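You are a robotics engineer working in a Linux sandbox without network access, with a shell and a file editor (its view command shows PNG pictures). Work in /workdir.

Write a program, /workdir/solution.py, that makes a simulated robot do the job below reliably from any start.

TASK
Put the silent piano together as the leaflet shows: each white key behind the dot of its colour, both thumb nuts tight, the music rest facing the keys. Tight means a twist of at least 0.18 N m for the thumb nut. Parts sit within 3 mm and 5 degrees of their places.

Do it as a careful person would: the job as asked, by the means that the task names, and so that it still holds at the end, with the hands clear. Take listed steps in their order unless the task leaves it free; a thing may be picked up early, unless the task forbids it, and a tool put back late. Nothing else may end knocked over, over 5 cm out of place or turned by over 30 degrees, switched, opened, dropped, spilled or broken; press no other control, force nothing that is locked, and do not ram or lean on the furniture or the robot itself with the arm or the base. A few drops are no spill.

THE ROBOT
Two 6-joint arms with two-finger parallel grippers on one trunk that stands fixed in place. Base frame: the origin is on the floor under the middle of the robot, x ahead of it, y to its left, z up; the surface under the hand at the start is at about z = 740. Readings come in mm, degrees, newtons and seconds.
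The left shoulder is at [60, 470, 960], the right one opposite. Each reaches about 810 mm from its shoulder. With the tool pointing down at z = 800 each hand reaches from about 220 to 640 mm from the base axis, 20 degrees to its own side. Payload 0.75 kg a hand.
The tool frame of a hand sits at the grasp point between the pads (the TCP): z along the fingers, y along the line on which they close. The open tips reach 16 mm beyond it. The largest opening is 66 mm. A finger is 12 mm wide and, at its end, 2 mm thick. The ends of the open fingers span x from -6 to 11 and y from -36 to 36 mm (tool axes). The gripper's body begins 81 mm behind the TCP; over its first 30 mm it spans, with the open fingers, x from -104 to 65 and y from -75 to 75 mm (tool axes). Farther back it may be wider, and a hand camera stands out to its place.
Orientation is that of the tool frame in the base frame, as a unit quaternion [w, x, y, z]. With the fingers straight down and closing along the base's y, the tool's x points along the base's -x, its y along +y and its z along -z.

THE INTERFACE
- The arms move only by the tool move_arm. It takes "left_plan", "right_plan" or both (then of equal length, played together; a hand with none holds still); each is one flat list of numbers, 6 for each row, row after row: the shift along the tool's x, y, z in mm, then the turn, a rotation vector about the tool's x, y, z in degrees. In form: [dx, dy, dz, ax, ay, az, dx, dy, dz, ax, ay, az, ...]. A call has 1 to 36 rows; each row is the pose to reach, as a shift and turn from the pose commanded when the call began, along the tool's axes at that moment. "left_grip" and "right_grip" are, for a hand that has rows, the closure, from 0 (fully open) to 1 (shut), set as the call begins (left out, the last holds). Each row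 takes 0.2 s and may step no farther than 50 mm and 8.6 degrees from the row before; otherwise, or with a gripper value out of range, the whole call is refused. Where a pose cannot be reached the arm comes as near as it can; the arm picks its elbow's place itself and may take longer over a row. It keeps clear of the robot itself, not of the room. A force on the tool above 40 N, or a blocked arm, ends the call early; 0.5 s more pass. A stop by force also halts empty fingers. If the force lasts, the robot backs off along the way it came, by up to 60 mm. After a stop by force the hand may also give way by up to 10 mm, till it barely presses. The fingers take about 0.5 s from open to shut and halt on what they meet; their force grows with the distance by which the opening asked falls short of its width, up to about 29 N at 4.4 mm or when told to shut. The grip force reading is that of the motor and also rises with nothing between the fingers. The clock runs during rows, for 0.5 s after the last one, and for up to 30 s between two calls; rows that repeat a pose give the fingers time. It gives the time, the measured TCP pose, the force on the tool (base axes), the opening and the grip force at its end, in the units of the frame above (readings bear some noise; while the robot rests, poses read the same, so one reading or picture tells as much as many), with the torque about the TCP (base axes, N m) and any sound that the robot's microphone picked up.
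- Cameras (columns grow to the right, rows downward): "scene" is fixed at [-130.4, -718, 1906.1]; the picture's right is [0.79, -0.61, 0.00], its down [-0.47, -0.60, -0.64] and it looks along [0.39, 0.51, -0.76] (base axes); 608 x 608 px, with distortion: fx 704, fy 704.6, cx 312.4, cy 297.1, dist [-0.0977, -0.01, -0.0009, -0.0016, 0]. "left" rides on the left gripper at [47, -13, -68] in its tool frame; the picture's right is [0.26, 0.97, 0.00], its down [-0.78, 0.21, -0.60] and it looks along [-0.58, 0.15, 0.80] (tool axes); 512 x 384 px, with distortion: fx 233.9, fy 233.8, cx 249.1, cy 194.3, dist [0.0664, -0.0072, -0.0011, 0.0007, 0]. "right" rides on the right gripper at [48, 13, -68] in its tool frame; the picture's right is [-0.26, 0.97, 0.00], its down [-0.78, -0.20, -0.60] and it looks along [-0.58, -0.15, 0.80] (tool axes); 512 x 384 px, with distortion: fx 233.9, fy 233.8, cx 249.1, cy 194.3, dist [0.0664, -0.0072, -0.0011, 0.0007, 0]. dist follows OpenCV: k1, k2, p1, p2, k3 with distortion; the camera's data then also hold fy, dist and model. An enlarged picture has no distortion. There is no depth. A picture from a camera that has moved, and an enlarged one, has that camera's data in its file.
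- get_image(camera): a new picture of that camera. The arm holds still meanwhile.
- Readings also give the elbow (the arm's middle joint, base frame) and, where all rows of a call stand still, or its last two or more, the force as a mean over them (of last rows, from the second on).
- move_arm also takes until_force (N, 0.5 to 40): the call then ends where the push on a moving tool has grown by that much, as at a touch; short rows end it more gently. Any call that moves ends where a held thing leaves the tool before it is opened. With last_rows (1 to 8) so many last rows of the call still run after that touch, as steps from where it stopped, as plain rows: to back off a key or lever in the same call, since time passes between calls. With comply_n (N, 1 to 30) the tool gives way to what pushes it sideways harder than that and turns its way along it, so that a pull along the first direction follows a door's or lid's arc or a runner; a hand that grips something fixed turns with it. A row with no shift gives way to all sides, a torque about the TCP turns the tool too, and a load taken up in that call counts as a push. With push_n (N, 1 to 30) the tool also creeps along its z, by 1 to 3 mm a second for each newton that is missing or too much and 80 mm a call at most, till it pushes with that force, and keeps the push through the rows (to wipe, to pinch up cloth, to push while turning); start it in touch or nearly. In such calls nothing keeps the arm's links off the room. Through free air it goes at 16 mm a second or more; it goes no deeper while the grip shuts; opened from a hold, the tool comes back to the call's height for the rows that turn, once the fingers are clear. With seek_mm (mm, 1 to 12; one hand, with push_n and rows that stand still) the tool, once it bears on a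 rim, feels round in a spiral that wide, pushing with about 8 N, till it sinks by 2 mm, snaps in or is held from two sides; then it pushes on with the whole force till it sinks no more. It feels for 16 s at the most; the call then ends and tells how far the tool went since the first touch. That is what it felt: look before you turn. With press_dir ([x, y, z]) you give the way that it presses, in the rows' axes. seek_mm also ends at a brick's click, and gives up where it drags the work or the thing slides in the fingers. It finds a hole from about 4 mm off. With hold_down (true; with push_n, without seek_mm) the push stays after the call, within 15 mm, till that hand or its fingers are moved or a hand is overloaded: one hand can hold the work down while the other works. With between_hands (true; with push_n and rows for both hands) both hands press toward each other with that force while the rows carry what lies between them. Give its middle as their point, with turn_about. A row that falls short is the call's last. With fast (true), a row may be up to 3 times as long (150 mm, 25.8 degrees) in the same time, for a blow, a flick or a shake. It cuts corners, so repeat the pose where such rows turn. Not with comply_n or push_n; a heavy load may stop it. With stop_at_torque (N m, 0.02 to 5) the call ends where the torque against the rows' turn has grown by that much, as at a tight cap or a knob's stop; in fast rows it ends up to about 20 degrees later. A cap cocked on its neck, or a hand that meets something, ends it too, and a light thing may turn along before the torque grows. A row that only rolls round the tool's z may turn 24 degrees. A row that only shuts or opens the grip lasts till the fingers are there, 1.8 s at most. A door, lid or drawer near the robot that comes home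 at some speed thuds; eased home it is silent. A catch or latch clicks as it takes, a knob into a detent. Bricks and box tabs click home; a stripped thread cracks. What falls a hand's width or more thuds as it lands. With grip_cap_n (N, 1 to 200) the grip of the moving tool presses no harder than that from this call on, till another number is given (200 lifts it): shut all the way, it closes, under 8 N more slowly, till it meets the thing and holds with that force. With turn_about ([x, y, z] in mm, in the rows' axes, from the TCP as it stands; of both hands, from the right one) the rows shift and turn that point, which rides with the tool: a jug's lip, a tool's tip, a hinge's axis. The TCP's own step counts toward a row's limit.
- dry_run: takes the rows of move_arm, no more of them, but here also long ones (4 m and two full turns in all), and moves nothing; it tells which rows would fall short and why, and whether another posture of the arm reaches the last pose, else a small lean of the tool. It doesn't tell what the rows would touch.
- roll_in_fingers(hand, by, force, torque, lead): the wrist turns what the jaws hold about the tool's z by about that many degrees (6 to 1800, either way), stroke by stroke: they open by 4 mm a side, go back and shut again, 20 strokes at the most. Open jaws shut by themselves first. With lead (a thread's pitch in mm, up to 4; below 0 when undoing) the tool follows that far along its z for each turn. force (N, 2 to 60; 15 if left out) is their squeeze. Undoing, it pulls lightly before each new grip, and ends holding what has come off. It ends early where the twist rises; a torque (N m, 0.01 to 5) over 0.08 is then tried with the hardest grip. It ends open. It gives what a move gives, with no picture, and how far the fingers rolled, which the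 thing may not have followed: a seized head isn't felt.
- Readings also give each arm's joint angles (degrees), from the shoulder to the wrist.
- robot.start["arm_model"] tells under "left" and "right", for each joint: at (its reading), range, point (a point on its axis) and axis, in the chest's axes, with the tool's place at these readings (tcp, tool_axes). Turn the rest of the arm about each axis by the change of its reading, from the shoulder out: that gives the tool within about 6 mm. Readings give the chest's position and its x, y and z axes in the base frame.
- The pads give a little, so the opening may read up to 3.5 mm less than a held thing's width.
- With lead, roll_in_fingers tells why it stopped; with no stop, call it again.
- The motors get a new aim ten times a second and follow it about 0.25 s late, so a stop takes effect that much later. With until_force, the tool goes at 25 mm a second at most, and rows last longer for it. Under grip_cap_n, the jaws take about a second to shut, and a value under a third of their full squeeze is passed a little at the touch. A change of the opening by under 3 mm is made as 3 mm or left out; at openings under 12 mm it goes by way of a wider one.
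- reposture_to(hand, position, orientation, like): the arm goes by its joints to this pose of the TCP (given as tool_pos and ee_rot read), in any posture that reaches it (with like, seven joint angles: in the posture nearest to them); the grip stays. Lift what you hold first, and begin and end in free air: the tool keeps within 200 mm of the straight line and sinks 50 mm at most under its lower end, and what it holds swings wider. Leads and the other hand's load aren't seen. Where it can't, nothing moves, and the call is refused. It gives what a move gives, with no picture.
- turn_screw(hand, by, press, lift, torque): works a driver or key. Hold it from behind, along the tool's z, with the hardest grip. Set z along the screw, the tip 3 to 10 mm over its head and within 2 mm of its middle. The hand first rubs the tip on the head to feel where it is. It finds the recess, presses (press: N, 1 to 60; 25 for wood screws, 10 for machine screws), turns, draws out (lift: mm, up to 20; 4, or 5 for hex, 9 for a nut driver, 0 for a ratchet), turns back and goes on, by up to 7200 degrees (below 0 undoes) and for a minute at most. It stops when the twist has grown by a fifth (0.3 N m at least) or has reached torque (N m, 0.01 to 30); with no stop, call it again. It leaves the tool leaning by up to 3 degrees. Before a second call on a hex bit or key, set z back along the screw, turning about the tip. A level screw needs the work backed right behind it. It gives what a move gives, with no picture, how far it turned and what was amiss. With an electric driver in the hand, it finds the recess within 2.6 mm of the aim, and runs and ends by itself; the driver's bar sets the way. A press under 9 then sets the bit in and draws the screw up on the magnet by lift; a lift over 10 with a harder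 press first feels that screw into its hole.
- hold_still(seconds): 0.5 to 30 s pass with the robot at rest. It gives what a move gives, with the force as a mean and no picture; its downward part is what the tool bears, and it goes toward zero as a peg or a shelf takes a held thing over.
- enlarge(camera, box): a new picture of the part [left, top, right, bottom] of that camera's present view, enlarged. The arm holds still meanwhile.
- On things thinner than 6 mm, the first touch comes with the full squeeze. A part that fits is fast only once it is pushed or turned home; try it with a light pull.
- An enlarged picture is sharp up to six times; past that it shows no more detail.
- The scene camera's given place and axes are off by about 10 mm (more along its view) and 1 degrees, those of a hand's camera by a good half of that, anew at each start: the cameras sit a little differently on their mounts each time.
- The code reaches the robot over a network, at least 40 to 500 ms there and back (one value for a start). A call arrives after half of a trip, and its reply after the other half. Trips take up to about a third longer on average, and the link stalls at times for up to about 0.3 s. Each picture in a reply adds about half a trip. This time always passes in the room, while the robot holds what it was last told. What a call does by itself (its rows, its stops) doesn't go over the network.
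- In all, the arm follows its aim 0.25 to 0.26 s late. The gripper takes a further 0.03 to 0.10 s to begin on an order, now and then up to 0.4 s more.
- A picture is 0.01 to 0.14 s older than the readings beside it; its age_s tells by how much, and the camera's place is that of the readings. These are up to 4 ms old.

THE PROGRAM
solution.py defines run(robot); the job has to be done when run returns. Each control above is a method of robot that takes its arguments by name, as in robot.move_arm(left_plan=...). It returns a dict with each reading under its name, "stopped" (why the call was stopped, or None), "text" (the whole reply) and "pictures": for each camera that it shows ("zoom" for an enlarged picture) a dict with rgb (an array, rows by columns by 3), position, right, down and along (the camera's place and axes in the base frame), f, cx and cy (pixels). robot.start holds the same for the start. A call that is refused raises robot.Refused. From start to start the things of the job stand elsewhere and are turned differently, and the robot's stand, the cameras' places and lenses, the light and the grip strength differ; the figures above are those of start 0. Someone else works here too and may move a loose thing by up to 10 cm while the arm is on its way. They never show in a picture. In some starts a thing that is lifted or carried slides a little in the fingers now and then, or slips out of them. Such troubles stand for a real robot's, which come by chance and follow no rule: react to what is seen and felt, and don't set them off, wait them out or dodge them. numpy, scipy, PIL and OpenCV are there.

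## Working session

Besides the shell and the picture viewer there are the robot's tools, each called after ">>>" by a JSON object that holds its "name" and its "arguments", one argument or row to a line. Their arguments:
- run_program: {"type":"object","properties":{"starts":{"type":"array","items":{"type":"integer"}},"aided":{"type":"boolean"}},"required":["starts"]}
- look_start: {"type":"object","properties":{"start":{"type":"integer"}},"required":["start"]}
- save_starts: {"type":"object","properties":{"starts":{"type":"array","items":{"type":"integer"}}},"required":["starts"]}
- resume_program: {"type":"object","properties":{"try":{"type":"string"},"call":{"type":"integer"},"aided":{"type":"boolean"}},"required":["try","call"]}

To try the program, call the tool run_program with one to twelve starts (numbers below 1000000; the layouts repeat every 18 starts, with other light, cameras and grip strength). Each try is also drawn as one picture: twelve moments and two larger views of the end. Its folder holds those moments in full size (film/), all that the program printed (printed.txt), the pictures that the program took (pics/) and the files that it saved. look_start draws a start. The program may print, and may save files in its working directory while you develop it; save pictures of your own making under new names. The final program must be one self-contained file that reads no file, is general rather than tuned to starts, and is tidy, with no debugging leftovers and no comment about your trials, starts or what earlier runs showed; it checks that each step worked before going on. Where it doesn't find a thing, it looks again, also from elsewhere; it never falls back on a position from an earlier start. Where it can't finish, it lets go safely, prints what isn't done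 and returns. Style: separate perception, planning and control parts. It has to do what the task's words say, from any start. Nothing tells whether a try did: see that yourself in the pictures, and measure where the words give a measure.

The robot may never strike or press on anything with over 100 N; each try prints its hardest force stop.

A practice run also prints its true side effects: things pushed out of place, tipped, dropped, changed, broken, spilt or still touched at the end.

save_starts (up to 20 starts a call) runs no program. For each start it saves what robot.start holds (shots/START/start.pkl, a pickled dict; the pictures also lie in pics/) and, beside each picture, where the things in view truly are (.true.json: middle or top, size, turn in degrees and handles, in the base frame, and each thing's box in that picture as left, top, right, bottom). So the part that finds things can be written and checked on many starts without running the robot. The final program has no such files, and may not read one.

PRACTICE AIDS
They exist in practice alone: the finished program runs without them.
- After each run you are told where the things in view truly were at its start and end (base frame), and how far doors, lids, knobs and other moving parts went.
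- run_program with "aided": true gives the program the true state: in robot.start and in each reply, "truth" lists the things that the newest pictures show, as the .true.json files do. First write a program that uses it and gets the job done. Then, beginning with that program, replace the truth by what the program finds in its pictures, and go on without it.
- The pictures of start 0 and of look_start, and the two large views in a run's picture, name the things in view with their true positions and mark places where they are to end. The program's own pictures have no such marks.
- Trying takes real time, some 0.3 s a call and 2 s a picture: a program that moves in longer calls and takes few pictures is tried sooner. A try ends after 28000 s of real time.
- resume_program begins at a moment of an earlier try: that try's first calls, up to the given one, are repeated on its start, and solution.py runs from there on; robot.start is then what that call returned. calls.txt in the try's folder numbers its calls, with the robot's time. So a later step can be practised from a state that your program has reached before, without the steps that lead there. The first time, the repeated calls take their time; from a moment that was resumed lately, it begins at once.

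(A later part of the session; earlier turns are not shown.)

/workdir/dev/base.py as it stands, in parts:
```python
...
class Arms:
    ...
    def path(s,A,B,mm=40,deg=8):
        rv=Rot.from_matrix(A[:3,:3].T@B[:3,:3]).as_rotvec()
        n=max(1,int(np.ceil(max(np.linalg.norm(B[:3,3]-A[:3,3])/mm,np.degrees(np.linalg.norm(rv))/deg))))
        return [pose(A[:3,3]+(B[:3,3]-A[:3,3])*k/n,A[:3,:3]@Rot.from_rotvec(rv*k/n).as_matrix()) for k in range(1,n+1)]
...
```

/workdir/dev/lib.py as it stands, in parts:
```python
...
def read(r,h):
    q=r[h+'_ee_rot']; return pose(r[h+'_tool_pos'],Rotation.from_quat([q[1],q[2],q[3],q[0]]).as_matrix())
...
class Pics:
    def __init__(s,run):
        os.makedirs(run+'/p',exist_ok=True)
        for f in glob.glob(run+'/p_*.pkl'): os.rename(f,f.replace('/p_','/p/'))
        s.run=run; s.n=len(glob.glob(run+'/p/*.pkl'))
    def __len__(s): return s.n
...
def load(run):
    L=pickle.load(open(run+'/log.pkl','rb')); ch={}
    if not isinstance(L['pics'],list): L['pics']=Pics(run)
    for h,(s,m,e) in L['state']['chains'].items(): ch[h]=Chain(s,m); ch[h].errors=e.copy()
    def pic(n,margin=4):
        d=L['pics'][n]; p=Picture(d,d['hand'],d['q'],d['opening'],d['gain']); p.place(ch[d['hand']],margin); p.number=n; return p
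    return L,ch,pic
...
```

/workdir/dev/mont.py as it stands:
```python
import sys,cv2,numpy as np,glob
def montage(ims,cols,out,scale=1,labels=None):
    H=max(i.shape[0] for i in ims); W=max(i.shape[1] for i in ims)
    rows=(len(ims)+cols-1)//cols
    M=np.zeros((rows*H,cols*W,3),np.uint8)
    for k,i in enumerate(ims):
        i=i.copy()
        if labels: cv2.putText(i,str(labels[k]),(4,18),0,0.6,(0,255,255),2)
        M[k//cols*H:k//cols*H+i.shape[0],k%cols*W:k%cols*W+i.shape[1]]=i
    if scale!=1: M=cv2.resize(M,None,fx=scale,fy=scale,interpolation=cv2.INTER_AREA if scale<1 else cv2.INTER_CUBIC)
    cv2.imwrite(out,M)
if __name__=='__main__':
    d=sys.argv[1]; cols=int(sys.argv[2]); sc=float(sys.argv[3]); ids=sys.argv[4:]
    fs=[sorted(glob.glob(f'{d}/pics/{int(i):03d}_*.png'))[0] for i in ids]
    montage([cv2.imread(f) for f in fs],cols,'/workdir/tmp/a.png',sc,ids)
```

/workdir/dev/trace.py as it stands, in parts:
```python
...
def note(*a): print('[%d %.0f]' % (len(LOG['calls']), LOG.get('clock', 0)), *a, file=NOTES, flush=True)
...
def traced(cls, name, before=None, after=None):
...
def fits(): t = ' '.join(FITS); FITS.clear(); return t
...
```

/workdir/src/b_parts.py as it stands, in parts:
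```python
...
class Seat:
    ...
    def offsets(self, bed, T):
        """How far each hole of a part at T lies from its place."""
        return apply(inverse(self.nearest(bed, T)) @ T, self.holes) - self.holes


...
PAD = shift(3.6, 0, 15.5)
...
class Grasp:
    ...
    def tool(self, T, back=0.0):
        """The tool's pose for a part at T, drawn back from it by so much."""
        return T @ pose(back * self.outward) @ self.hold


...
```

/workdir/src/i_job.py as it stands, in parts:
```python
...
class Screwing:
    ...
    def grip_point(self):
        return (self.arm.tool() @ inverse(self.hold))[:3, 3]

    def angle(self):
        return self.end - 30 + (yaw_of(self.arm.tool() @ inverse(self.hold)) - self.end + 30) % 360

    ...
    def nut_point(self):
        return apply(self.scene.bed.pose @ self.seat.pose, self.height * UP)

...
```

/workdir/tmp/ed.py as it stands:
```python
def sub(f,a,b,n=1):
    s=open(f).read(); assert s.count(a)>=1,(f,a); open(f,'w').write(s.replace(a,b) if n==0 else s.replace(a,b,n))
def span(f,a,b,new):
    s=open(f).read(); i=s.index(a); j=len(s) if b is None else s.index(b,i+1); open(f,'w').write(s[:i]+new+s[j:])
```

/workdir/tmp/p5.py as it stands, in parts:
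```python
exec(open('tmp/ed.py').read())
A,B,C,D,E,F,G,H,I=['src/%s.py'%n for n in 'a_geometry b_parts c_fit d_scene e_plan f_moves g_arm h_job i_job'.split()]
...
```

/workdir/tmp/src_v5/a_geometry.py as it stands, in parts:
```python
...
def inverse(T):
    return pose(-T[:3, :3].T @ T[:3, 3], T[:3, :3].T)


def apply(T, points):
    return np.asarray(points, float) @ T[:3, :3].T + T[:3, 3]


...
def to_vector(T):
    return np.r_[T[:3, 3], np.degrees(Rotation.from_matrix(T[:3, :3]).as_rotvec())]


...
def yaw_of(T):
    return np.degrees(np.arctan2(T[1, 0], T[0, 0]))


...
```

```bash
cd /workdir && tail -4 dev/trace.py | cut -c1-120; cat >> dev/trace.py <<'E'
traced(Scene, 'follow_bed', lambda s, pic: s.bed.pose, lambda s, b, r, pic: note('  bed pic', pic.number, to_vector(inverse(b) @ s.bed.pose), fits()))
traced(Scene, 'height_on_stud', None, lambda s, b, r, pic, nut, h: note('  on_stud pic', pic.number, r, 'thought %.1f' % h, nut.stud.offsets(s.bed.pose, nut.pose).ravel(), fits()))
traced(Screwing, 'start', lambda s: note('SCREW start stroke', s.stroke, 'end', s.end, 'tilt', s.nut.grasp.tilt))
traced(Screwing, 'check_on_stud', None, lambda s, b, r: note('  on stud', s.seat.offsets(s.scene.bed.pose, s.nut.pose).ravel()))
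traced(Screwing, 'twist', lambda s, *a, **k: (s.grip_point(), s.angle()), lambda s, b, r, c, by, move, *a, **k: note('  twist', by, 'stop', r, 'turned %.0f' % (s.angle() - b[1]), 'from', b[0] - s.nut_point(), 'dragged', s.grip_point() - b[0], 'pull', move, 'h %.1f' % s.height))
traced(Screwing, 'regrip'); traced(Screwing, 'tighten')
traced(Job, 'recover', lambda s: note('RECOVER'))
traced(Scene, 'join', lambda s, p, seat: note('SEATED', p.name))
E
for s in 6 8 10 12 13 14 15 16 17 0 3 9; do echo "== $s"; grep -E "INSERT thumb|FETCH thumb|feel" runs/016_start$s/notes.txt | cut -c1-170; done
```

```text
traced(Job, 'hand_over', lambda s, p: note('HAND OVER', p.name), lambda s, b, r, p: note('  handed', p.holder, gdesc(p, 
traced(Screwing, 'feel', None, lambda s, b, r: note('  feel', r, '' if s.idle_torques is None else r - s.idle_torques))
traced(Job, 'lower', None, lambda s, b, r, arm, p, d: note('  lowered', d.seat.offsets(s.scene.bed.pose, p.pose).ravel()
traced(Arm, 'sweep', lambda s, tools, **k: note('  RUB') if len(tools) == 12 and not k else None)
== 6
[352 703] FETCH thumb nut right -4,0,4/0 yaw180 cost 0.0 at [ 262.38 -225.65] 
[359 717] INSERT thumb nut [-109.   43.   57.] lift 0.0 q [  57.   35.   86.    6.   59. -145.]
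[453 856]   feel [ 0.06  0.    0.   -0.06  0.01  0.03  0.02] 
[465 867]   feel [0.26 0.47 0.43 0.49 0.21 0.24 0.31] [0.2  0.47 0.43 0.55 0.2  0.21 0.29]
[467 869] FETCH thumb nut right 4,0,4/0 yaw0 cost 5.6 at [ 314.68 -227.16] relay to [ 277. -140.]
[478 883] FETCH thumb nut left 1,-0,6/-26 yaw150 cost 3.3 at [ 276.71 -139.56] relay to [563. 224.]
[485 901] FETCH thumb nut left 1,-0,6/-26 yaw150 cost 4.3 at [ 275.66 -139.44] relay to [563. 224.]
[491 912] FETCH thumb nut left 1,-0,6/-26 yaw150 cost 5.3 at [ 275.58 -139.66] relay to [563. 224.]
[497 922] FETCH thumb nut right 4,0,4/0 yaw0 cost 5.5 at [ 275.67 -139.51] relay to [ 277. -140.]
[509 941] FETCH thumb nut right -1,1,6/-37 yaw-60 cost 8.6 at [ 277.95 -140.45] 
[515 950] INSERT thumb nut [109.  43.  57.] lift 0.0 q [ 58.  61.  43.  37.  50. -53.]
[798 1366]   feel [ 0.08  0.06  0.03  0.07 -0.04  0.01  0.02] 
[810 1377]   feel [0.43 0.58 0.4  0.29 0.14 0.24 0.5 ] [0.35 0.52 0.37 0.22 0.18 0.23 0.48]
== 8
[423 840] FETCH thumb nut right 4,0,4/0 yaw0 cost 0.0 at [ 286.12 -285.33] 
[430 856] INSERT thumb nut [109.  43.  57.] lift 0.0 q [  32.   40.   78.   -4.   62. -149.]
[512 982]   feel [ 0.09  0.07 -0.06  0.    0.05  0.07  0.07] 
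[526 996]   feel [ 0.02  0.03  0.02  0.01 -0.03 -0.03  0.  ] [-0.07 -0.04  0.08  0.01 -0.08 -0.1  -0.07]
[545 1017]   feel [ 0.31  0.18  0.2   0.27  0.3  -0.02  0.05] [ 0.22  0.11  0.26  0.27  0.25 -0.09 -0.02]
[547 1020] FETCH thumb nut right -0,-1,5/-20 yaw60 cost 5.6 at [ 296.5  -357.56] 
[554 1035] INSERT thumb nut [-109.   43.   57.] lift 0.0 q [ 46.  60.  41.   7.  62. -34.]
[802 1370]   feel [ 0.    0.02  0.   -0.04 -0.02  0.01  0.03] 
[814 1381]   feel [ 0.03  0.06  0.   -0.02  0.05  0.02  0.07] [0.03 0.04 0.   0.02 0.07 0.01 0.04]
[841 1411]   feel [0.1  0.31 0.46 0.33 0.16 0.14 0.26] [0.1  0.29 0.46 0.37 0.18 0.13 0.23]
== 10
[349 655] FETCH thumb nut right 4,0,4/0 yaw0 cost 0.1 at [ 243.76 -294.25] 
[357 674] INSERT thumb nut [109.  43.  57.] lift 0.0 q [  35.   35.   87.   -0.   59. -156.]
[443 809]   feel [-0.06 -0.07 -0.02  0.01 -0.04 -0.05 -0.04] 
[455 820]   feel [0.04 0.06 0.04 0.   0.04 0.03 0.03] [ 0.1   0.13  0.06 -0.01  0.08  0.08  0.07]
[520 912]   feel [ 0.43  0.27  0.15  0.22  0.21 -0.01  0.03] [0.49 0.34 0.17 0.21 0.25 0.04 0.07]
[522 914] FETCH thumb nut right 3,2,4/0 yaw30 cost 4.2 at [ 245.05 -359.84] relay to [251.  84.]
[533 933] FETCH thumb nut left 4,0,4/0 yaw0 cost 1.6 at [249.53  82.94] 
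[541 954] INSERT thumb nut [-109.   43.   57.] lift 0.0 q [ -49.   61.   36.   -1.   83. -156.]
== 12
[371 731] FETCH thumb nut right 4,0,4/0 yaw0 cost 1.3 at [ 319.12 -220.9 ] 
[379 747] INSERT thumb nut [109.  43.  57.] lift 0.0 q [  34.   61.   37.   -4.   82. -149.]
[482 901]   feel [ 0.02  0.04  0.05  0.02  0.06  0.02 -0.01] 
[494 912]   feel [ 0.03  0.04 -0.02  0.06  0.02  0.04 -0.02] [ 0.01  0.   -0.07  0.04 -0.04  0.02 -0.01]
[515 935]   feel [0.19 0.21 0.41 0.5  0.38 0.14 0.28] [0.17 0.17 0.36 0.48 0.32 0.12 0.29]
[517 938] FETCH thumb nut right 4,0,4/0 yaw0 cost 4.1 at [ 332.37 -291.79] relay to [303. -56.]
[529 956] FETCH thumb nut left 0,-0,5/-14 yaw90 cost 3.8 at [305.09 -53.53] 
[537 973] INSERT thumb nut [-109.   43.   57.] lift 0.0 q [-44.  59.  41.  11.  67. -32.]
[722 1279]   feel [ 0.05  0.08  0.03 -0.03  0.04  0.01  0.05] 
[734 1290]   feel [0.22 0.28 0.53 0.47 0.32 0.18 0.22] [0.17 0.2  0.5  0.5  0.28 0.17 0.17]
== 13
[450 834] FETCH thumb nut right 4,0,4/0 yaw0 cost 0.0 at [ 346.15 -266.82] 
[457 848] INSERT thumb nut [109.  43.  57.] lift 0.0 q [  31.   40.   76.    1.   62. -155.]
[545 977]   feel [ 0.06 -0.01  0.05  0.    0.05 -0.01  0.02] 
[557 989]   feel [ 0.44  0.47  0.25  0.33  0.33 -0.03  0.12] [ 0.38  0.48  0.2   0.33  0.28 -0.02  0.1 ]
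[559 991] FETCH thumb nut right -0,-1,5/-20 yaw60 cost 5.0 at [ 344.53 -386.17] 
[566 1007] INSERT thumb nut [-109.   43.   57.] lift 0.0 q [ 45.  58.  43.  14.  60. -41.]
[786 1365]   feel [0.08 0.06 0.05 0.04 0.04 0.01 0.03] 
[800 1380]   feel [0.41 0.46 0.39 0.27 0.14 0.37 0.35] [0.33 0.4  0.34 0.23 0.1  0.36 0.32]
== 14
[330 652] FETCH thumb nut right 2,3,4/0 yaw60 cost 0.0 at [ 315.76 -278.  ] 
[337 667] INSERT thumb nut [109.  43.  57.] lift 0.0 q [  31.   37.   81.    4.   61. -153.]
[421 812]   feel [ 0.06 -0.02  0.04  0.08  0.04  0.02  0.02] 
[433 825]   feel [0.04 0.04 0.05 0.04 0.06 0.06 0.06] [-0.02  0.06  0.01 -0.04  0.02  0.04  0.04]
[454 850]   feel [ 0.31  0.41  0.46  0.21  0.26  0.32 -0.09] [ 0.25  0.43  0.42  0.13  0.22  0.3  -0.11]
[456 853] FETCH thumb nut right -0,-0,5/-14 yaw30 cost 3.7 at [ 274.08 -376.28] 
[463 868] INSERT thumb nut [-109.   43.   57.] lift 0.0 q [ 47.  57.  44.  11.  67. -35.]
[666 1221]   feel [ 0.05  0.06 -0.01 -0.01 -0.04 -0.03  0.01] 
[680 1237]   feel [0.44 0.32 0.19 0.27 0.45 0.4  0.3 ] [0.39 0.26 0.2  0.28 0.49 0.43 0.29]
== 15
[389 775] FETCH thumb nut right 4,0,4/0 yaw0 cost 0.0 at [ 305.69 -258.25] 
[396 791] INSERT thumb nut [109.  43.  57.] lift 0.0 q [  31.   41.   75.    1.   64. -150.]
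[482 920]   feel [-0.05  0.    0.01  0.07  0.03  0.01  0.01] 
[494 930]   feel [-0.02  0.    0.01  0.1   0.1   0.05  0.09] [0.03 0.   0.   0.03 0.07 0.04 0.08]
[535 981]   feel [0.34 0.23 0.21 0.43 0.4  0.33 0.14] [0.39 0.23 0.2  0.36 0.37 0.32 0.13]
[537 985] FETCH thumb nut right -0,-4,4/0 yaw-90 cost 4.4 at [ 271.01 -345.98] relay to [277. -84.]
[549 1003] FETCH thumb nut left 0,-0,5/-14 yaw120 cost 4.1 at [277.77 -84.69] 
[559 1024] INSERT thumb nut [-109.   43.   57.] lift 0.0 q [-47.  60.  39.   6.  68. -36.]
[568 1040] INSERT thumb nut [-109.   43.   57.] lift 0.0 q [-47.  60.  39.   5.  68. -36.]
[578 1052] INSERT thumb nut [-109.   43.   57.] lift 0.0 q [-47.  59.  40.   6.  67. -36.]
[591 1067] FETCH thumb nut left 0,-0,5/-14 yaw90 cost 4.2 at [487.5   81.29] 
[598 1077] INSERT thumb nut [-109.   43.   57.] lift 0.0 q [-47.  60.  39.   5.  68. -36.]
[860 1441]   feel [ 0.02  0.05 -0.01  0.    0.02  0.03  0.  ] 
[874 1454]   feel [0.42 0.51 0.36 0.25 0.16 0.27 0.45] [0.4  0.46 0.37 0.25 0.14 0.24 0.45]
== 16
[421 941] FETCH thumb nut right 3,2,4/0 yaw30 cost 0.0 at [ 352.81 -335.92] 
[427 952] INSERT thumb nut [109.  43.  57.] lift 0.0 q [  21.   47.   63.    5.   68. -147.]
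[511 1091]   feel [-0.01  0.02  0.02  0.05  0.04  0.01 -0.01] 
[523 1104]   feel [ 0.07  0.05  0.04  0.05  0.07  0.08 -0.02] [ 0.08  0.03  0.02  0.    0.03  0.07 -0.01]
[542 1129]   feel [0.22 0.2  0.33 0.52 0.36 0.11 0.27] [0.23 0.18 0.31 0.47 0.32 0.1  0.28]
[544 1131] FETCH thumb nut right -0,-1,5/-20 yaw60 cost 5.5 at [ 354.9  -440.64] 
[551 1147] INSERT thumb nut [-109.   43.   57.] lift 0.0 q [ 37.  58.  44.  15.  59. -30.]
== 17
[494 957] FETCH thumb nut right -0,-0,4/-8 yaw0 cost 2.2 at [ 334.84 -166.59] 
[501 975] INSERT thumb nut [109.  43.  57.] lift 0.0 q [ 30.  56.  46.   3.  69. -32.]
== 0
[517 1217] FETCH thumb nut left 4,0,4/0 yaw0 cost 0.0 at [226.8 -21.6] 
[524 1235] INSERT thumb nut [-109.   43.   57.] lift 0.0 q [ -37.   40.   77.    0.   63. -145.]
[606 1390]   feel [ 0.02  0.02 -0.02  0.01 -0.01  0.   -0.03] 
[618 1404]   feel [0.04 0.01 0.06 0.   0.05 0.02 0.03] [ 0.02 -0.01  0.08 -0.01  0.06  0.02  0.06]
[639 1432]   feel [ 0.42  0.35  0.1   0.26  0.14 -0.05 -0.03] [ 0.4   0.33  0.12  0.25  0.15 -0.05  0.  ]
[641 1436] FETCH thumb nut right -0,0,4/-8 yaw-30 cost 2.4 at [ 233.54 -125.36] 
[650 1460] INSERT thumb nut [109.  43.  57.] lift 0.0 q [ 43.  58.  42.   4.  75. -41.]
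[669 1497] INSERT thumb nut [109.  43.  57.] lift 1.8 q [ 44.  58.  43.   2.  75. -25.]
[688 1532] INSERT thumb nut [109.  43.  57.] lift 2.4 q [ 43.  55.  48.   4.  72. -41.]
[710 1574] FETCH thumb nut right -0,0,5/-14 yaw-30 cost 3.2 at [ 224.3  -122.53] 
[717 1585] INSERT thumb nut [109.  43.  57.] lift 1.0 q [ 41.  53.  54.  12.  67. -60.]
== 3
[343 675] FETCH thumb nut right 4,0,4/0 yaw0 cost 0.0 at [ 268.83 -234.32] 
[351 696] INSERT thumb nut [109.  43.  57.] lift 0.0 q [  41.   34.   87.    5.   58. -159.]
[422 803]   feel [ 0.03 -0.05 -0.05 -0.01 -0.02  0.01 -0.03] 
[434 814]   feel [0.04 0.02 0.05 0.03 0.09 0.03 0.06] [0.01 0.07 0.1  0.04 0.11 0.02 0.09]
[455 844]   feel [0.19 0.25 0.22 0.31 0.41 0.37 0.08] [0.16 0.3  0.27 0.32 0.43 0.36 0.11]
== 9
[436 1041] FETCH thumb nut right 4,0,4/0 yaw0 cost 0.1 at [ 329.76 -327.23] 
[442 1052] INSERT thumb nut [109.  43.  57.] lift 0.0 q [  23.   52.   53.   -1.   74. -160.]
[530 1222]   feel [-0.05  0.07 -0.02  0.02 -0.02  0.06 -0.03] 
[542 1237]   feel [0.08 0.04 0.07 0.09 0.03 0.07 0.09] [ 0.13 -0.03  0.09  0.07  0.05  0.01  0.12]
[561 1265]   feel [0.31 0.27 0.15 0.09 0.35 0.44 0.29] [0.36 0.2  0.17 0.07 0.37 0.38 0.32]
[563 1268] FETCH thumb nut right 0,-1,6/-32 yaw90 cost 7.6 at [ 349.08 -379.54] 
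[571 1288] INSERT thumb nut [-109.   43.   57.] lift 0.6 q [ 37.  56.  52.  19.  45. -37.]
[580 1307] INSERT thumb nut [-109.   43.   57.] lift 0.2 q [ 37.  56.  52.  20.  44. -38.]
[594 1331] INSERT thumb nut [-109.   43.   57.] lift 0.3 q [ 37.  56.  52.  19.  46. -38.]
[612 1366] FETCH thumb nut right -0,-1,6/-26 yaw60 cost 7.1 at [ 509.86 -366.74] 
[619 1379] INSERT thumb nut [-109.   43.   57.] lift 0.0 q [ 37.  58.  45.  14.  54. -33.]
[629 1400] INSERT thumb nut [-109.   43.   57.] lift 0.0 q [ 37.  59.  44.  14.  54. -33.]
[661 1465] FETCH thumb nut right 4,0,4/0 yaw0 cost 0.5 at [ 384.4  -246.75] 
[667 1478] INSERT thumb nut [-109.   43.   57.] lift 0.0 q [  34.   24.  106.    1.   53. -155.]
[760 1648]   feel [-0.05 -0.02  0.01  0.    0.   -0.01  0.04] 
[772 1662]   feel [0.12 0.3  0.42 0.18 0.19 0.18 0.35] [0.17 0.32 0.41 0.18 0.19 0.19 0.31]
```

```bash
cd /workdir && cat > tmp/n2.py <<'E'
exec(open('/workdir/dev/lib.py').read())
# run first_call last_call : replay nut sightings
run,c0,c1=sys.argv[1],int(sys.argv[2]),int(sys.argv[3]); L,ch,pic=load('runs/'+run)
for n in range(len(L['pics'])):
    d=L['pics'][n]
    if c0<=d['call']<=c1:
        P=d['parts']; bed=P[0][1]; T=ch[d['hand']].tool(d['q']); nuts=[p for p in P if p[0]=='thumb nut' and p[1] is not None and p[4] is None]
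        tr=[t for t in (d.get('truth') or []) if 'bed' in t.get('name','')]
        s='' if bed is None else 'bed %s %.1f'%(bed[:3,3].round(1),yaw_of(bed))
        print(n,d['call'],d['hand'],'open %.0f'%d['opening'],'tips',apply(T@PAD,(0,0,0)).round(1),s,[p[1][:3,3].round(1).tolist() for p in nuts],(tr[0].get('middle'),tr[0].get('turn')) if tr else '')
E
python3 tmp/n2.py 016_start10 540 640 | cut -c1-200; python3 - <<'E'
import pickle
L=pickle.load(open('/workdir/runs/016_start10/log.pkl','rb'))
c=L['calls'][570][2]; print(c.keys()); print(c.get('truth',[None])[:2])
E
```

```text
160 541 left open 24 tips [252.4  84.2 757.7] bed [401.1 -88.1 740.5] -89.7 [[249.8, 83.3, 740.0]] (None, None)
161 544 left open 24 tips [442.5  18.6 824.1] bed [401.1 -88.1 740.5] -89.7 [[441.6, 21.8, 821.2]] (None, None)
162 549 left open 24 tips [444.1  17.6 811.8] bed [401.7 -88.9 740. ] -89.4 [[441.6, 21.7, 821.2]] (None, None)
163 551 left open 24 tips [444.2  17.6 806.5] bed [401.9 -88.8 740.1] -89.3 [[443.1, 20.9, 809.0]] (None, None)
164 554 left open 24 tips [445.8  19.2 808.3] bed [401.5 -88.9 739.9] -89.3 [[443.3, 20.5, 803.6]] (None, None)
165 560 left open 35 tips [443.2  19.  804.3] bed [400.9 -88.4 741.3] -89.6 [[443.1, 20.1, 805.3]] (None, None)
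166 562 left open 35 tips [442.7  18.2 806.8] bed [400.8 -88.1 739.9] -89.5 [[442.8, 21.0, 802.5]] (None, None)
167 572 left open 35 tips [443.7  16.1 807.6] bed [400.9 -88.4 740. ] -89.4 [[442.9, 21.0, 802.5]] (None, None)
168 574 left open 35 tips [444.8  16.8 805.9] bed [401.  -88.  740.1] -89.5 [[442.7, 21.2, 801.9]] (None, None)
169 584 left open 35 tips [449.5  21.7 815.2] bed [401.2 -87.8 740. ] -89.4 [[442.5, 21.1, 801.7]] (None, None)
170 586 left open 35 tips [449.8  18.3 815.1] bed [401.5 -88.5 740.3] -89.3 [[443.1, 20.9, 801.2]] (None, None)
171 588 left open 35 tips [439.5  16.5 797.4] bed [401.7 -88.5 739.9] -89.3 [[443.2, 21.1, 800.8]] (None, None)
172 592 left open 35 tips [443.   19.4 834.6] bed [401.3 -88.1 740. ] -89.5 [[443.1, 21.1, 800.9]] (None, None)
173 595 left open 35 tips [440.   14.4 798.8] bed [401.6 -88.3 739.9] -89.3 [[443.1, 21.2, 801.1]] (None, None)
174 597 left open 35 tips [440.8  17.8 802.2] bed [401.2 -88.  740.3] -89.4 [[442.9, 21.3, 801.1]] (None, None)
dict_keys(['stopped', 'text', 'clock', 'left_tool_pos', 'left_ee_rot', 'left_contact_force', 'left_moment', 'left_grip_width', 'left_gripper_force', 'left_joint angles', 'left_elbow', 'right_tool_pos', 'right_ee_rot', 'right_contact_force', 'right_moment', 'right_grip_width', 'right_gripper_force', 'right_joint angles', 'right_elbow', "left joints allow a turn about the tool's z of", 'chest position', 'chest axes', 'truth'])
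[{'name': 'key bed', 'centre': [402.0, -88.0, 772.0], 'size': [244.0, 280.0, 65.0], 'yaw': -90.0, 'tilt': 0, 'foot_top_z': [740.0, 805.0]}, {'name': 'red dot key', 'centre': [410.0, -6.0, 771.0], 'size': [23.0, 245.0, 15.0], 'yaw': -90.0, 'tilt': 0, 'foot_top_z': [764.0, 779.0]}]Traceback (most recent call last):
  File "/workdir/tmp/n2.py", line 5, in <module>
    d=L['pics'][n]
      ~~~~~~~~~^^^
  File "<string>", line 23, in __getitem__
FileNotFoundError: [Errno 2] No such file or directory: 'runs/016_start10/p/175.pkl'
```

```bash
cd /workdir && python3 - <<'E'
exec(open('tmp/ed.py').read())
sub('dev/lib.py',"s.n=len(glob.glob(run+'/p/*.pkl'))","s.ids=sorted(int(os.path.basename(f)[:-4]) for f in glob.glob(run+'/p/*.pkl')); s.n=len(s.ids)")
sub('tmp/n2.py',"for n in range(len(L['pics'])):","for n in L['pics'].ids:")
sub('tmp/n2.py',"(tr[0].get('middle'),tr[0].get('turn'))","(tr[0].get('centre'),tr[0].get('yaw'))")
E
cat tmp/m1.py; python3 tmp/m1.py 016_start10:165 016_start10:167 016_start10:168 016_start10:169 016_start10:171 016_start10:174; sed -n '576,584p' runs/016_start10/calls.txt | cut -c1-250
```

```text
import pickle,sys,cv2,os,numpy as np
ims=[]
for a in sys.argv[1:]:
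    run,ns=a.split(':')
    for n in ns.split(','):
        im=cv2.resize(np.ascontiguousarray(pickle.load(open('runs/%s/p/%s.pkl'%(run,n),'rb'))['rgb'][...,::-1]),(480,360),interpolation=cv2.INTER_AREA); cv2.putText(im,'%s:%s'%(run,n),(5,18),0,0.55,(0,255,255),1); ims.append(im)
while len(ims)%3: ims.append(ims[0]*0)
cv2.imwrite('tmp/v.png',np.vstack([np.hstack(ims[i:i+3]) for i in range(0,len(ims),3)])); print('ok')
ok
576 1017.6 s move_arm
577 1019.4 s move_arm
578 1020.2 s move_arm
579 1021.6 s move_arm
580 1023.5 s move_arm
581 1025.3 s move_arm
582 1026.2 s move_arm
583 1028.2 s move_arm
584 1028.3 s enlarge
```

View /workdir/tmp/v.png

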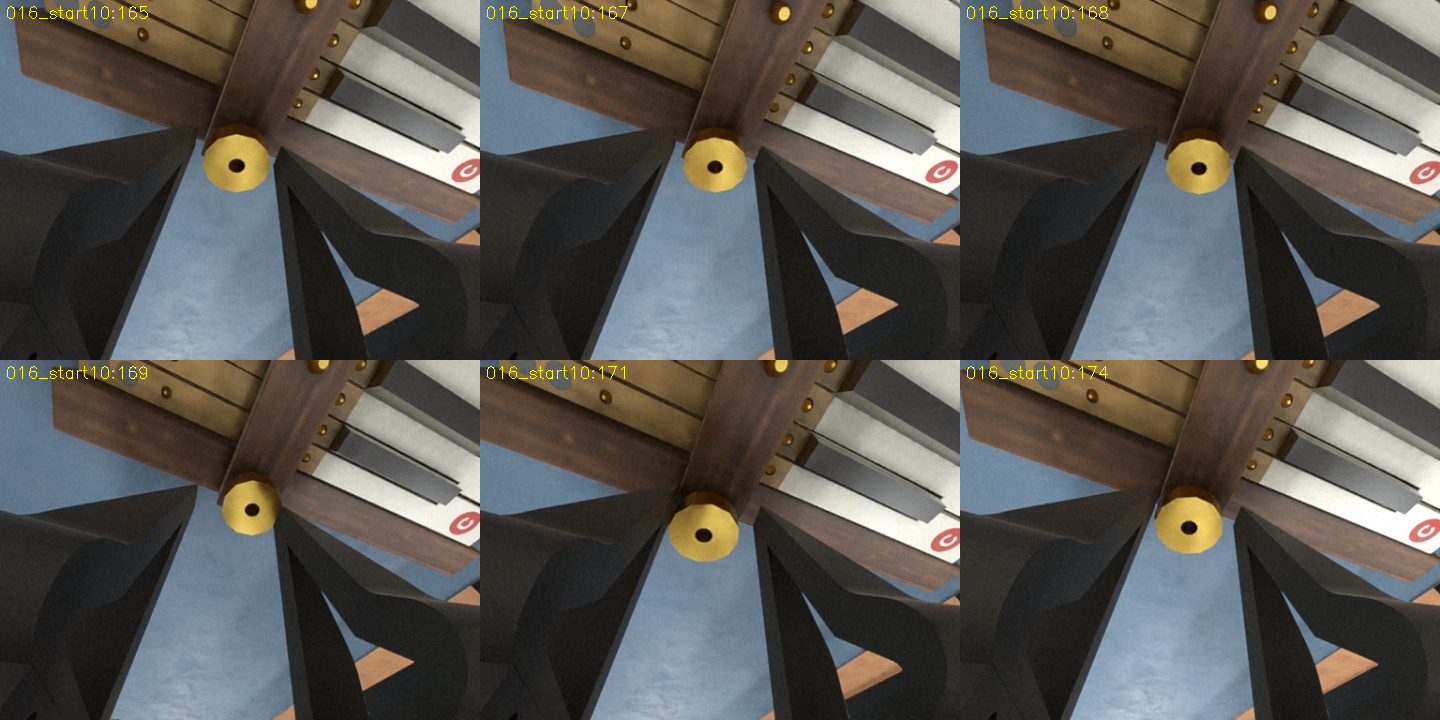

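```bash
cd /workdir && python3 tmp/n2.py 016_start10 596 680 | cut -c1-150; awk -F'[][ ]' '$2>=606 && $2<=640' runs/016_start10/notes.txt | cut -c1-150
```

```text
174 597 left open 35 tips [440.8  17.8 802.2] bed [401.2 -88.  740.3] -89.4 [[442.9, 21.3, 801.1]] ([402.0, -88.0, 772.0], -90.0)
176 601 left open 35 tips [442.1  18.5 799. ] bed [401.3 -88.  740.1] -89.4 [[443.0, 21.3, 800.9]] ([402.0, -88.0, 772.0], -90.0)
177 605 left open 35 tips [440.3  17.  838.3] bed [401.1 -88.  740.1] -89.4 [[442.9, 21.3, 801.0]] ([402.0, -88.0, 772.0], -90.0)
178 608 left open 35 tips [451.3  21.5 815.1] bed [401.2 -87.7 740. ] -89.5 [[442.9, 21.5, 800.9]] ([402.0, -88.0, 772.0], -90.0)
179 610 left open 35 tips [450.2  18.9 815.4] bed [401.5 -88.4 740.1] -89.3 [[443.1, 21.0, 801.1]] ([402.0, -88.0, 772.0], -90.0)
180 612 left open 36 tips [438.8  15.2 797.6] bed [401.6 -88.9 740. ] -89.2 [[443.1, 20.7, 801.2]] ([402.0, -88.0, 772.0], -90.0)
181 616 left open 35 tips [442.9  17.3 841.9] bed [401.2 -87.9 740.1] -89.4 [[443.0, 21.4, 800.8]] ([402.0, -88.0, 772.0], -90.0)
182 619 left open 35 tips [438.4  15.4 799.2] bed [400.8 -87.9 740.1] -89.4 [[442.4, 21.4, 801.0]] ([402.0, -88.0, 772.0], -90.0)
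183 621 left open 35 tips [439.9  15.6 805.4] bed [401.  -88.1 740.1] -89.4 [[442.6, 21.3, 801.1]] ([402.0, -88.0, 772.0], -90.0)
184 623 left open 35 tips [442.5  17.  806.1] bed [401.  -88.1 740. ] -89.3 [[442.5, 21.3, 800.8]] ([402.0, -88.0, 772.0], -90.0)
185 633 left open 35 tips [454.1  23.4 814.2] bed [401.  -87.8 740.2] -89.4 [[442.5, 21.3, 801.1]] ([401.0, -88.0, 772.0], -89.0)
186 635 left open 35 tips [453.7  22.5 814.4] bed [400.8 -88.5 740.1] -89.1 [[442.3, 21.0, 800.2]] ([401.0, -88.0, 772.0], -89.0)
187 637 left open 35 tips [453.8  22.2 814.6] bed [401.  -88.9 740. ] -89.1 [[442.3, 20.8, 800.2]] ([401.0, -88.0, 772.0], -89.0)
188 641 left open 35 tips [441.7  18.2 837.8] bed [401.  -88.9 740.1] -89.1 [[442.3, 20.6, 800.4]] ([401.0, -88.0, 772.0], -89.0)
189 644 left open 36 tips [438.7  15.2 791.3] bed [400.7 -88.  740. ] -89.3 [[442.1, 21.4, 800.1]] ([401.0, -88.0, 772.0], -89.0)
190 646 left open 36 tips [437.9  15.  800.7] bed [400.4 -88.1 740.2] -89.3 [[442.1, 21.3, 800.3]] ([401.0, -88.0, 772.0], -89.0)
191 648 left open 35 tips [438.   15.1 801.7] bed [400.5 -88.2 740.2] -89.3 [[442.1, 21.1, 800.4]] ([401.0, -88.0, 772.0], -89.0)
192 652 left open 35 tips [443.8  19.2 842.7] bed [400.6 -88.1 740.1] -89.3 [[442.1, 21.3, 800.3]] ([401.0, -88.0, 772.0], -89.0)
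193 655 left open 35 tips [452.8  21.8 814.4] bed [400.8 -87.9 740.1] -89.3 [[442.3, 21.6, 800.2]] ([401.0, -88.0, 772.0], -89.0)
194 657 left open 35 tips [450.4  20.5 814.5] bed [401.  -88.6 740.2] -89.1 [[442.4, 20.9, 800.4]] ([401.0, -88.0, 772.0], -89.0)
195 659 left open 35 tips [449.7  16.6 814.7] bed [400.7 -88.7 740.1] -89.1 [[442.0, 21.0, 800.3]] ([401.0, -88.0, 772.0], -89.0)
196 663 left open 35 tips [443.7  17.2 846.4] bed [400.7 -88.8 740.2] -89.2 [[442.1, 20.7, 800.4]] ([401.0, -88.0, 772.0], -89.0)
197 666 left open 36 tips [438.5  14.1 795. ] bed [401.  -87.9 740. ] -89.3 [[442.4, 21.5, 800.3]] ([401.0, -88.0, 772.0], -89.0)
198 668 left open 36 tips [438.2  14.8 798.2] bed [400.5 -88.1 740.1] -89.4 [[442.1, 21.3, 800.1]] ([401.0, -88.0, 772.0], -89.0)
199 670 left open 36 tips [438.2  14.7 802.4] bed [400.5 -88.  740.1] -89.3 [[442.0, 21.4, 800.1]] ([401.0, -88.0, 772.0], -89.0)
200 674 left open 35 tips [442.3  19.1 832.8] bed [400.5 -88.  739.5] -89.3 [[442.1, 21.5, 799.4]] ([401.0, -88.0, 772.0], -89.0)
201 677 left open 35 tips [451.2  23.7 814.3] bed [401.  -88.3 739.8] -89.1 [[442.1, 21.3, 800.1]] ([401.0, -88.0, 772.0], -89.0)
202 679 left open 35 tips [450.2  17.2 814.5] bed [400.6 -88.4 740.2] -89.1 [[442.0, 21.1, 800.4]] ([401.0, -88.0, 772.0], -89.0)
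[606 1053]   grip 35.5 -> 35.2
[607 1055]   ease [ 5.58  3.4   6.69 -0.33 -0.47  0.35] dq [ 0.58 -0.69  0.09  0.14  0.05  0.22] [-1  1  1 -1 -1  1]
[609 1057]   ease [ 7.99  3.21 12.22 -0.69 -0.93  0.48] dq [ 0.71 -1.11 -0.14  0.26  0.12  0.2 ] [-1  1  1 -1 -1  1]
[611 1060]   ease [-0.86  0.4  -2.99  0.19 -0.01 -0.05] dq [-0.09  0.    0.57  0.13 -0.43 -0.05] [-1  1  1 -1 -1  1]
[612 1060] TROUBLE in step the fingers didn't get around the thumb nut
[613 1061]   grip 35.5 -> 35.4
[617 1066]   grip 35.5 -> 35.2
[618 1068]   ease [-3.2  -1.28 -4.77  0.23  0.29 -0.13] dq [-0.3   0.34  0.25 -0.08 -0.23 -0.15] [-1  1  1 -1 -1  1]
[620 1070]   ease [-4.15 -2.19 -1.38  0.1   0.04 -0.48] dq [-0.46 -0.24  0.74  0.04 -0.4   0.02] [-1  1  1 -1 -1  1]
[622 1073]   ease [-3.28 -1.96  0.03  0.06  0.17 -0.13] dq [-0.33 -0.05  0.1  -0.09  0.11 -0.19] [-1  1  1 -1 -1  1]
[624 1075]   grip 0.0 -> 24.2
[628 1080]   grip 35.5 -> 35.2
[632 1087]   ease [ 7.64  3.92  9.56 -0.44 -0.53  0.22] dq [ 0.77 -0.58 -0.69  0.11  0.58  0.54] [-1  1  1 -1 -1  1]
[634 1089]   ease [12.79  6.25 14.66 -0.74 -0.96  1.08] dq [ 1.26 -0.97 -0.88  0.25  0.66  0.15] [-1  1  1 -1 -1  1]
[636 1092]   ease [14.49  8.65 14.91 -0.57 -1.19  1.12] dq [ 1.44 -1.35 -0.18  0.54  0.32  0.25] [-1  1  1 -1 -1  1]
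[637 1092] TROUBLE in step the fingers didn't get around the thumb nut
[638 1093]   grip 35.5 -> 35.2
```

```bash
cd /workdir && awk -F'[][ ]' '$2>=551 && $2<=592' runs/016_start16/notes.txt | cut -c1-150; python3 tmp/n2.py 016_start16 551 600 | cut -c1-150
```

```text
[551 1147]   hold pic 144 [ 0.16  0.03 -0.3  -0.02  0.04 -0.  ] 35/1.00
[551 1147] INSERT thumb nut [-109.   43.   57.] lift 0.0 q [ 37.  58.  44.  15.  59. -30.]
[554 1155]   hold pic 145 [ 0.05 -0.   -0.09  0.05 -0.02 -0.  ] 36/1.00
[554 1155]   offsets [ 2.29  1.01 23.34]
[555 1158]   ease [ 0.64  0.85 -0.3   0.19  0.05  0.09] dq [-0.04  0.33 -0.55  0.22  0.17 -0.15] [ 1  1  1  1 -1 -1]
[556 1160]   ease [ 0.52  0.36 -1.41 -0.04 -0.07 -0.09] dq [ 0.03  0.26 -0.24 -0.11 -0.08  0.13] [ 1  1  1  1 -1 -1]
[557 1160]   hold pic 146 [ 0.   -0.01  0.    0.03 -0.01 -0.  ] 413/0.96 36/1.00
[557 1160]   offsets [-0.62 -0.04 10.6 ]
[559 1163]   hold pic 147 [ 0.26  0.7  -0.62 -0.12  0.05  0.  ] 413/0.96 35/1.00
[561 1166]   hold pic 148 [ 0.01  0.01  0.02  0.03 -0.01  0.  ] 401/0.93 30/1.00
[562 1168]   grip 35.5 -> 35.4
[564 1173]   ease [-1.78  0.55 -5.22 -0.03  0.2   0.1 ] dq [ 0.11 -0.03  1.05  0.17 -0.81 -0.24] [ 1  1  1  1 -1 -1]
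[566 1176]   ease [ 4.86 -3.15  7.88  0.23 -0.46 -0.66] dq [-0.45 -0.34 -0.75 -0.18  0.51  0.38] [ 1  1  1  1 -1 -1]
[568 1178]   ease [-1.85  1.12 -3.59 -0.3   0.24  0.04] dq [ 0.22  0.4  -0.19 -0.16  0.1   0.23] [ 1  1  1  1 -1 -1]
[569 1178] TROUBLE in insert the fingers didn't get around the thumb nut
[570 1180]   grip 35.5 -> 35.4
[574 1185]   grip 35.5 -> 35.4
[575 1187]   ease [-1.19  0.15 -3.12 -0.13  0.38  0.13] dq [ 0.03  0.45 -0.34  0.12  0.29 -0.04] [ 1  1  1  1 -1 -1]
[577 1190]   ease [-0.8   0.37 -2.09 -0.06  0.07  0.14] dq [ 0.07  0.09  0.2   0.03 -0.17 -0.13] [ 1  1  1  1 -1 -1]
[579 1192]   grip 0.0 -> 24.4
[581 1196]   grip 35.5 -> 35.4
[583 1201]   ease [ 1.43  0.53  4.08  0.57 -0.2  -0.29] dq [-0.13 -0.4   0.15  0.34 -0.28  0.08] [ 1  1  1  1 -1 -1]
[585 1203] hold_still None []
[587 1205]   ease [-1.48  0.54 -3.69 -0.15  0.13 -0.16] dq [ 0.16 -0.04  0.75 -0.08 -0.58  0.17] [ 1  1  1  1 -1 -1]
[589 1208]   ease [-1.17  0.02 -6.51 -0.24  0.17  0.04] dq [ 0.1   0.31  0.57 -0.05 -0.6  -0.11] [ 1  1  1  1 -1 -1]
[590 1208] TROUBLE in step the fingers didn't get around the thumb nut
[591 1210]   grip 35.5 -> 35.4
144 551 right open 25 tips [ 353.7 -442.5  760.4] bed [ 514.1 -164.3  739.7] -85.8 [[354.7, -441.3, 740.1]] ([512.0, -154.0, 772.0], -85.0)
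145 554 right open 24 tips [548.8 -50.8 825.2] bed [ 514.1 -164.3  739.7] -85.8 [[548.1, -51.9, 820.3]] ([512.0, -154.0, 772.0], -85.0)
146 557 right open 24 tips [551.4 -49.5 812.5] bed [ 515.9 -162.8  739.9] -85.5 [[548.1, -51.9, 820.2]] ([512.0, -154.0, 772.0], -85.0)
147 559 right open 25 tips [551.6 -48.6 808.7] bed [ 515.8 -162.8  739.9] -85.5 [[550.7, -50.6, 807.5]] ([513.0, -154.0, 772.0], -85.0)
148 561 right open 24 tips [554.  -51.6 808.5] bed [ 515.7 -162.6  739.8] -85.6 [[550.7, -50.4, 803.1]] ([513.0, -154.0, 772.0], -85.0)
149 565 right open 35 tips [549.5 -49.8 803.5] bed [ 516.7 -162.9  740.1] -85.6 [[552.0, -51.3, 802.9]] ([513.0, -154.0, 772.0], -85.0)
150 567 right open 36 tips [556.1 -52.9 818.7] bed [ 515.8 -162.4  740. ] -85.6 [[550.4, -50.4, 803.0]] ([513.0, -154.0, 772.0], -85.0)
151 569 right open 35 tips [546.3 -47.5 801.8] bed [ 515.9 -162.9  740.1] -85.6 [[550.7, -50.9, 802.8]] ([513.0, -154.0, 772.0], -85.0)
152 573 right open 35 tips [550.1 -49.  844.8] bed [ 516.  -162.4  740.1] -85.6 [[550.5, -50.3, 802.9]] ([513.0, -154.0, 772.0], -85.0)
153 576 right open 35 tips [549.1 -48.6 805.5] bed [ 516.3 -161.8  740.1] -85.5 [[550.8, -49.8, 802.9]] ([513.0, -154.0, 772.0], -85.0)
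154 578 right open 35 tips [550.3 -49.  807.7] bed [ 516.  -162.3  740.1] -85.6 [[550.6, -50.3, 803.0]] ([513.0, -154.0, 772.0], -85.0)
156 586 right open 35 tips [550.7 -47.7 813. ] bed [ 516.6 -163.7  740.1] -85.6 [[550.4, -50.7, 803.0]] ([512.0, -154.0, 772.0], -85.0)
157 588 right open 35 tips [547.8 -49.2 803.2] bed [ 515.6 -162.2  740.3] -85.5 [[550.0, -50.1, 802.8]] ([512.0, -154.0, 772.0], -85.0)
158 590 right open 35 tips [548.9 -50.1 802.6] bed [ 515.1 -162.5  740.1] -85.6 [[549.8, -50.5, 802.7]] ([512.0, -154.0, 772.0], -85.0)
159 594 right open 35 tips [549.5 -47.6 841. ] bed [ 515.5 -162.4  740.2] -85.6 [[549.9, -50.3, 802.8]] ([512.0, -154.0, 772.0], -85.0)
160 597 right open 35 tips [548.4 -51.9 795.7] bed [ 516.3 -161.9  740.2] -85.4 [[550.6, -49.9, 802.7]] ([512.0, -154.0, 772.0], -85.0)
161 599 right open 35 tips [549.1 -49.  804.3] bed [ 515.5 -162.6  739.9] -85.5 [[550.0, -50.5, 802.6]] ([512.0, -154.0, 772.0], -85.0)
```

```bash
cd /workdir && awk -F'[][ ]' '$2>=571 && $2<=650' runs/016_start9/notes.txt | grep -v "  ease\|  grip" | cut -c1-170; python3 tmp/n2.py 016_start9 571 650 | cut -c1-150
```

```text
[571 1288]   hold pic 158 [-0.16  0.11  0.14 -0.27 -0.02  0.01] 35/0.97
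[571 1288] INSERT thumb nut [-109.   43.   57.] lift 0.6 q [ 37.  56.  52.  19.  45. -37.]
[573 1295]   hold pic 159 [-0.06  0.1  -0.03  0.06 -0.01  0.  ] 37/1.00
[573 1295]   offsets [ 1.65  1.57 26.82]
[576 1300]   hold pic 160 [-0.02  0.03  0.02  0.05 -0.01  0.  ] 285/0.79 37/1.00
[576 1300]   offsets [-0.37 -0.59 12.36]
[578 1303]   hold pic 161 [-0.02  0.01  0.02  0.17 -0.01  0.  ] 293/0.84 36/1.00
[578 1303] TROUBLE in insert the thumb nut didn't go on its stud
[580 1307] INSERT thumb nut [-109.   43.   57.] lift 0.2 q [ 37.  56.  52.  20.  44. -38.]
[582 1308]   hold pic 162 [ 0.07 -0.03  0.04 -0.78  0.01 -0.  ] 286/0.83 36/1.00
[582 1308]   offsets [-2.38 -4.12 28.83]
[586 1316]   hold pic 163 [ 0.03  0.01  0.02 -0.56  0.01 -0.  ] 286/0.83 36/1.00
[586 1316]   offsets [-0.3  -1.3  12.77]
[590 1325]   hold pic 164 [ 0.01  0.    0.01 -0.28  0.01 -0.  ] 283/0.82 36/1.00
[590 1325]   offsets [ 0.9  -0.39 11.49]
[592 1328]   hold pic 165 [-0.   -0.01  0.04 -0.11  0.01  0.  ] 288/0.83 36/1.00
[592 1328] TROUBLE in insert the thumb nut didn't go on its stud
[594 1331] INSERT thumb nut [-109.   43.   57.] lift 0.3 q [ 37.  56.  52.  19.  46. -38.]
[596 1333]   hold pic 166 [ 0.01 -0.    0.01 -0.05  0.01 -0.  ] 261/0.87 36/1.00
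[596 1333]   offsets [ 0.07  1.08 24.23]
[598 1336]   hold pic 167 [-0.01  0.01 -0.   -0.01  0.01  0.  ] 299/0.83 36/1.00
[598 1336]   offsets [ 0.51 -1.07  9.55]
[603 1347]   hold pic 168 [ 0.   -0.    0.   -0.    0.01 -0.  ] 269/0.80 36/1.00
[603 1347]   offsets [ 0.95 -0.21 12.52]
[605 1350]   hold pic 169 [ 0.   -0.02  0.03  0.01  0.   -0.  ] 293/0.84 36/1.00
[605 1350] TROUBLE in insert the thumb nut didn't go on its stud
[607 1353] SET DOWN thumb nut [ 511. -364.]
[612 1366]   confirm thumb nut pic 170 [ 1.05 -0.13  0.12 -0.01  0.01  0.  ] 270/0.83 51/1.00
[612 1366] FETCH thumb nut right -0,-1,6/-26 yaw60 cost 7.1 at [ 509.86 -366.74] 
[614 1370]   confirm thumb nut pic 171 [-0.75  0.37 -0.1   0.   -0.01  0.  ] 51/1.00
[619 1379]   hold pic 172 [-0.07  0.08  0.11 -0.02 -0.01  0.  ] 36/1.00
[619 1379] INSERT thumb nut [-109.   43.   57.] lift 0.0 q [ 37.  58.  45.  14.  54. -33.]
[622 1388]   hold pic 173 [-0.01  0.03  0.04 -0.09  0.04  0.  ] 36/1.00
[622 1388]   offsets [-1.47  0.09 25.33]
[625 1394]   hold pic 174 [ 0.01  0.01  0.01 -0.05  0.02  0.  ] 274/0.83 36/1.00
[625 1394]   offsets [-0.01  0.99 11.99]
[627 1396]   hold pic 175 [-0.09 -0.37  0.17  0.38 -0.21 -0.  ] 324/0.86 36/1.00
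[627 1396] TROUBLE in insert the thumb nut didn't go on its stud
[629 1400] INSERT thumb nut [-109.   43.   57.] lift 0.0 q [ 37.  59.  44.  14.  54. -33.]
[631 1402]   hold pic 176 [ 0.11  0.03 -0.17 -0.4   0.26  0.  ] 320/0.78 36/1.00
[631 1402] TROUBLE in sight_on_bed the key bed isn't where it was
[634 1408] move_arm stopped in row 5 (right hand): the force on the tool passed its limit at 40 N (the readings are from after the stop); the commanded pose is now the me
[634 1408] TROUBLE in look_from the right arm was stopped in row 5 (right hand): the force on the tool passed its limit at 40 N (the readings are from after the stop); th
[638 1415] move_arm stopped in row 5 (right hand): the force on the tool passed its limit at 40 N (the readings are from after the stop); the commanded pose is now the me
[638 1415] TROUBLE in look_from the right arm was stopped in row 5 (right hand): the force on the tool passed its limit at 40 N (the readings are from after the stop); th
[642 1422] move_arm stopped in row 7 (right hand): the force on the tool passed its limit at 40 N (the readings are from after the stop); the commanded pose is now the me
[642 1422] TROUBLE in look_from the right arm was stopped in row 7 (right hand): the force on the tool passed its limit at 40 N (the readings are from after the stop); th
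[646 1429] move_arm stopped in row 8 (right hand): the held thing left the tool; the commanded pose is now the measured one ['stops so far: 3, the hardest at 40 N', 'stop
[646 1429] TROUBLE in look_from the right arm was stopped in row 8 (right hand): the held thing left the tool; the commanded pose is now the measured one
158 571 right open 25 tips [ 347.1 -383.5  760.9] bed [ 529.4 -146.9  740.1] -86.4 [[349.3, -381.2, 740.5]] ([533.0, -149.0, 772.0], -87.0)
159 573 right open 25 tips [565.  -33.  828.2] bed [ 529.4 -146.9  740.1] -86.4 [[564.1, -35.2, 823.4]] ([533.0, -149.0, 772.0], -87.0)
160 576 right open 25 tips [567.1 -32.2 814.6] bed [ 530.2 -146.2  739.7] -86.4 [[564.1, -35.3, 823.4]] ([533.0, -149.0, 772.0], -87.0)
161 578 right open 25 tips [566.9 -32.2 808.2] bed [ 529.8 -146.4  740.3] -86.3 [[566.2, -34.5, 809.7]] ([532.0, -150.0, 772.0], -87.0)
162 582 right open 25 tips [565.9 -30.5 830.4] bed [ 529.3 -146.6  740.2] -86.1 [[565.0, -32.8, 825.6]] ([530.0, -152.0, 772.0], -85.0)
163 586 right open 25 tips [561.7 -32.9 815.3] bed [ 526.4 -147.5  739.9] -85.7 [[565.0, -32.7, 825.6]] ([530.0, -152.0, 772.0], -85.0)
164 590 right open 25 tips [560.7 -33.1 814.5] bed [ 525.8 -148.2  740.5] -85.4 [[560.7, -35.2, 810.5]] ([530.0, -152.0, 772.0], -85.0)
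165 592 right open 25 tips [559.5 -31.6 809.4] bed [ 527.  -148.3  740.9] -85.1 [[559.8, -35.5, 809.8]] ([530.0, -152.0, 772.0], -85.0)
166 596 right open 25 tips [559.6 -34.2 825.8] bed [ 526.  -149.   740.3] -85.0 [[558.7, -36.6, 821.1]] ([530.0, -152.0, 772.0], -85.0)
167 598 right open 25 tips [560.4 -32.8 811.9] bed [ 525.1 -147.8  739.9] -85.4 [[558.7, -36.6, 821.2]] ([530.0, -152.0, 772.0], -85.0)
168 603 right open 25 tips [559.9 -33.6 814.8] bed [ 525.5 -148.4  740.5] -85.3 [[559.5, -35.1, 807.3]] ([530.0, -152.0, 772.0], -85.0)
169 605 right open 25 tips [560.1 -33.2 809.3] bed [ 526.3 -148.8  740.4] -85.1 [[558.9, -36.0, 810.2]] ([530.0, -152.0, 772.0], -85.0)
170 612 right open 33 tips [ 511.  -368.6  778.8] bed [ 526.5 -149.3  740.4] -85.0 [[508.8, -366.6, 740.0]] ([529.0, -151.0, 772.0], -85.0)
171 614 right open 39 tips [ 507.7 -367.6  781.8] bed [ 526.5 -149.3  740.4] -85.0 [[509.9, -366.7, 740.1]] ([529.0, -151.0, 772.0], -85.0)
172 619 right open 25 tips [ 508.4 -366.5  760.6] bed [ 526.5 -149.3  740.4] -85.0 [[509.1, -366.4, 740.0]] ([529.0, -151.0, 772.0], -85.0)
173 622 right open 25 tips [560.1 -36.1 830.6] bed [ 526.5 -149.3  740.4] -85.0 [[560.2, -36.2, 823.3]] ([529.0, -151.0, 772.0], -85.0)
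174 625 right open 25 tips [558.7 -36.9 817.5] bed [ 526.3 -148.7  740.8] -84.7 [[560.2, -36.3, 823.3]] ([529.0, -151.0, 772.0], -85.0)
175 627 right open 25 tips [558.8 -36.6 811.6] bed [ 526.1 -148.5  740.9] -84.8 [[558.8, -37.2, 810.2]] ([529.0, -151.0, 772.0], -85.0)
176 631 right open 25 tips [551.6 -39.  812. ] bed [ 526.9 -147.5  739.8] -84.8 [[551.5, -39.1, 804.8]] ([525.0, -154.0, 772.0], -84.0)
```

View /workdir/runs/016_start9/film.png

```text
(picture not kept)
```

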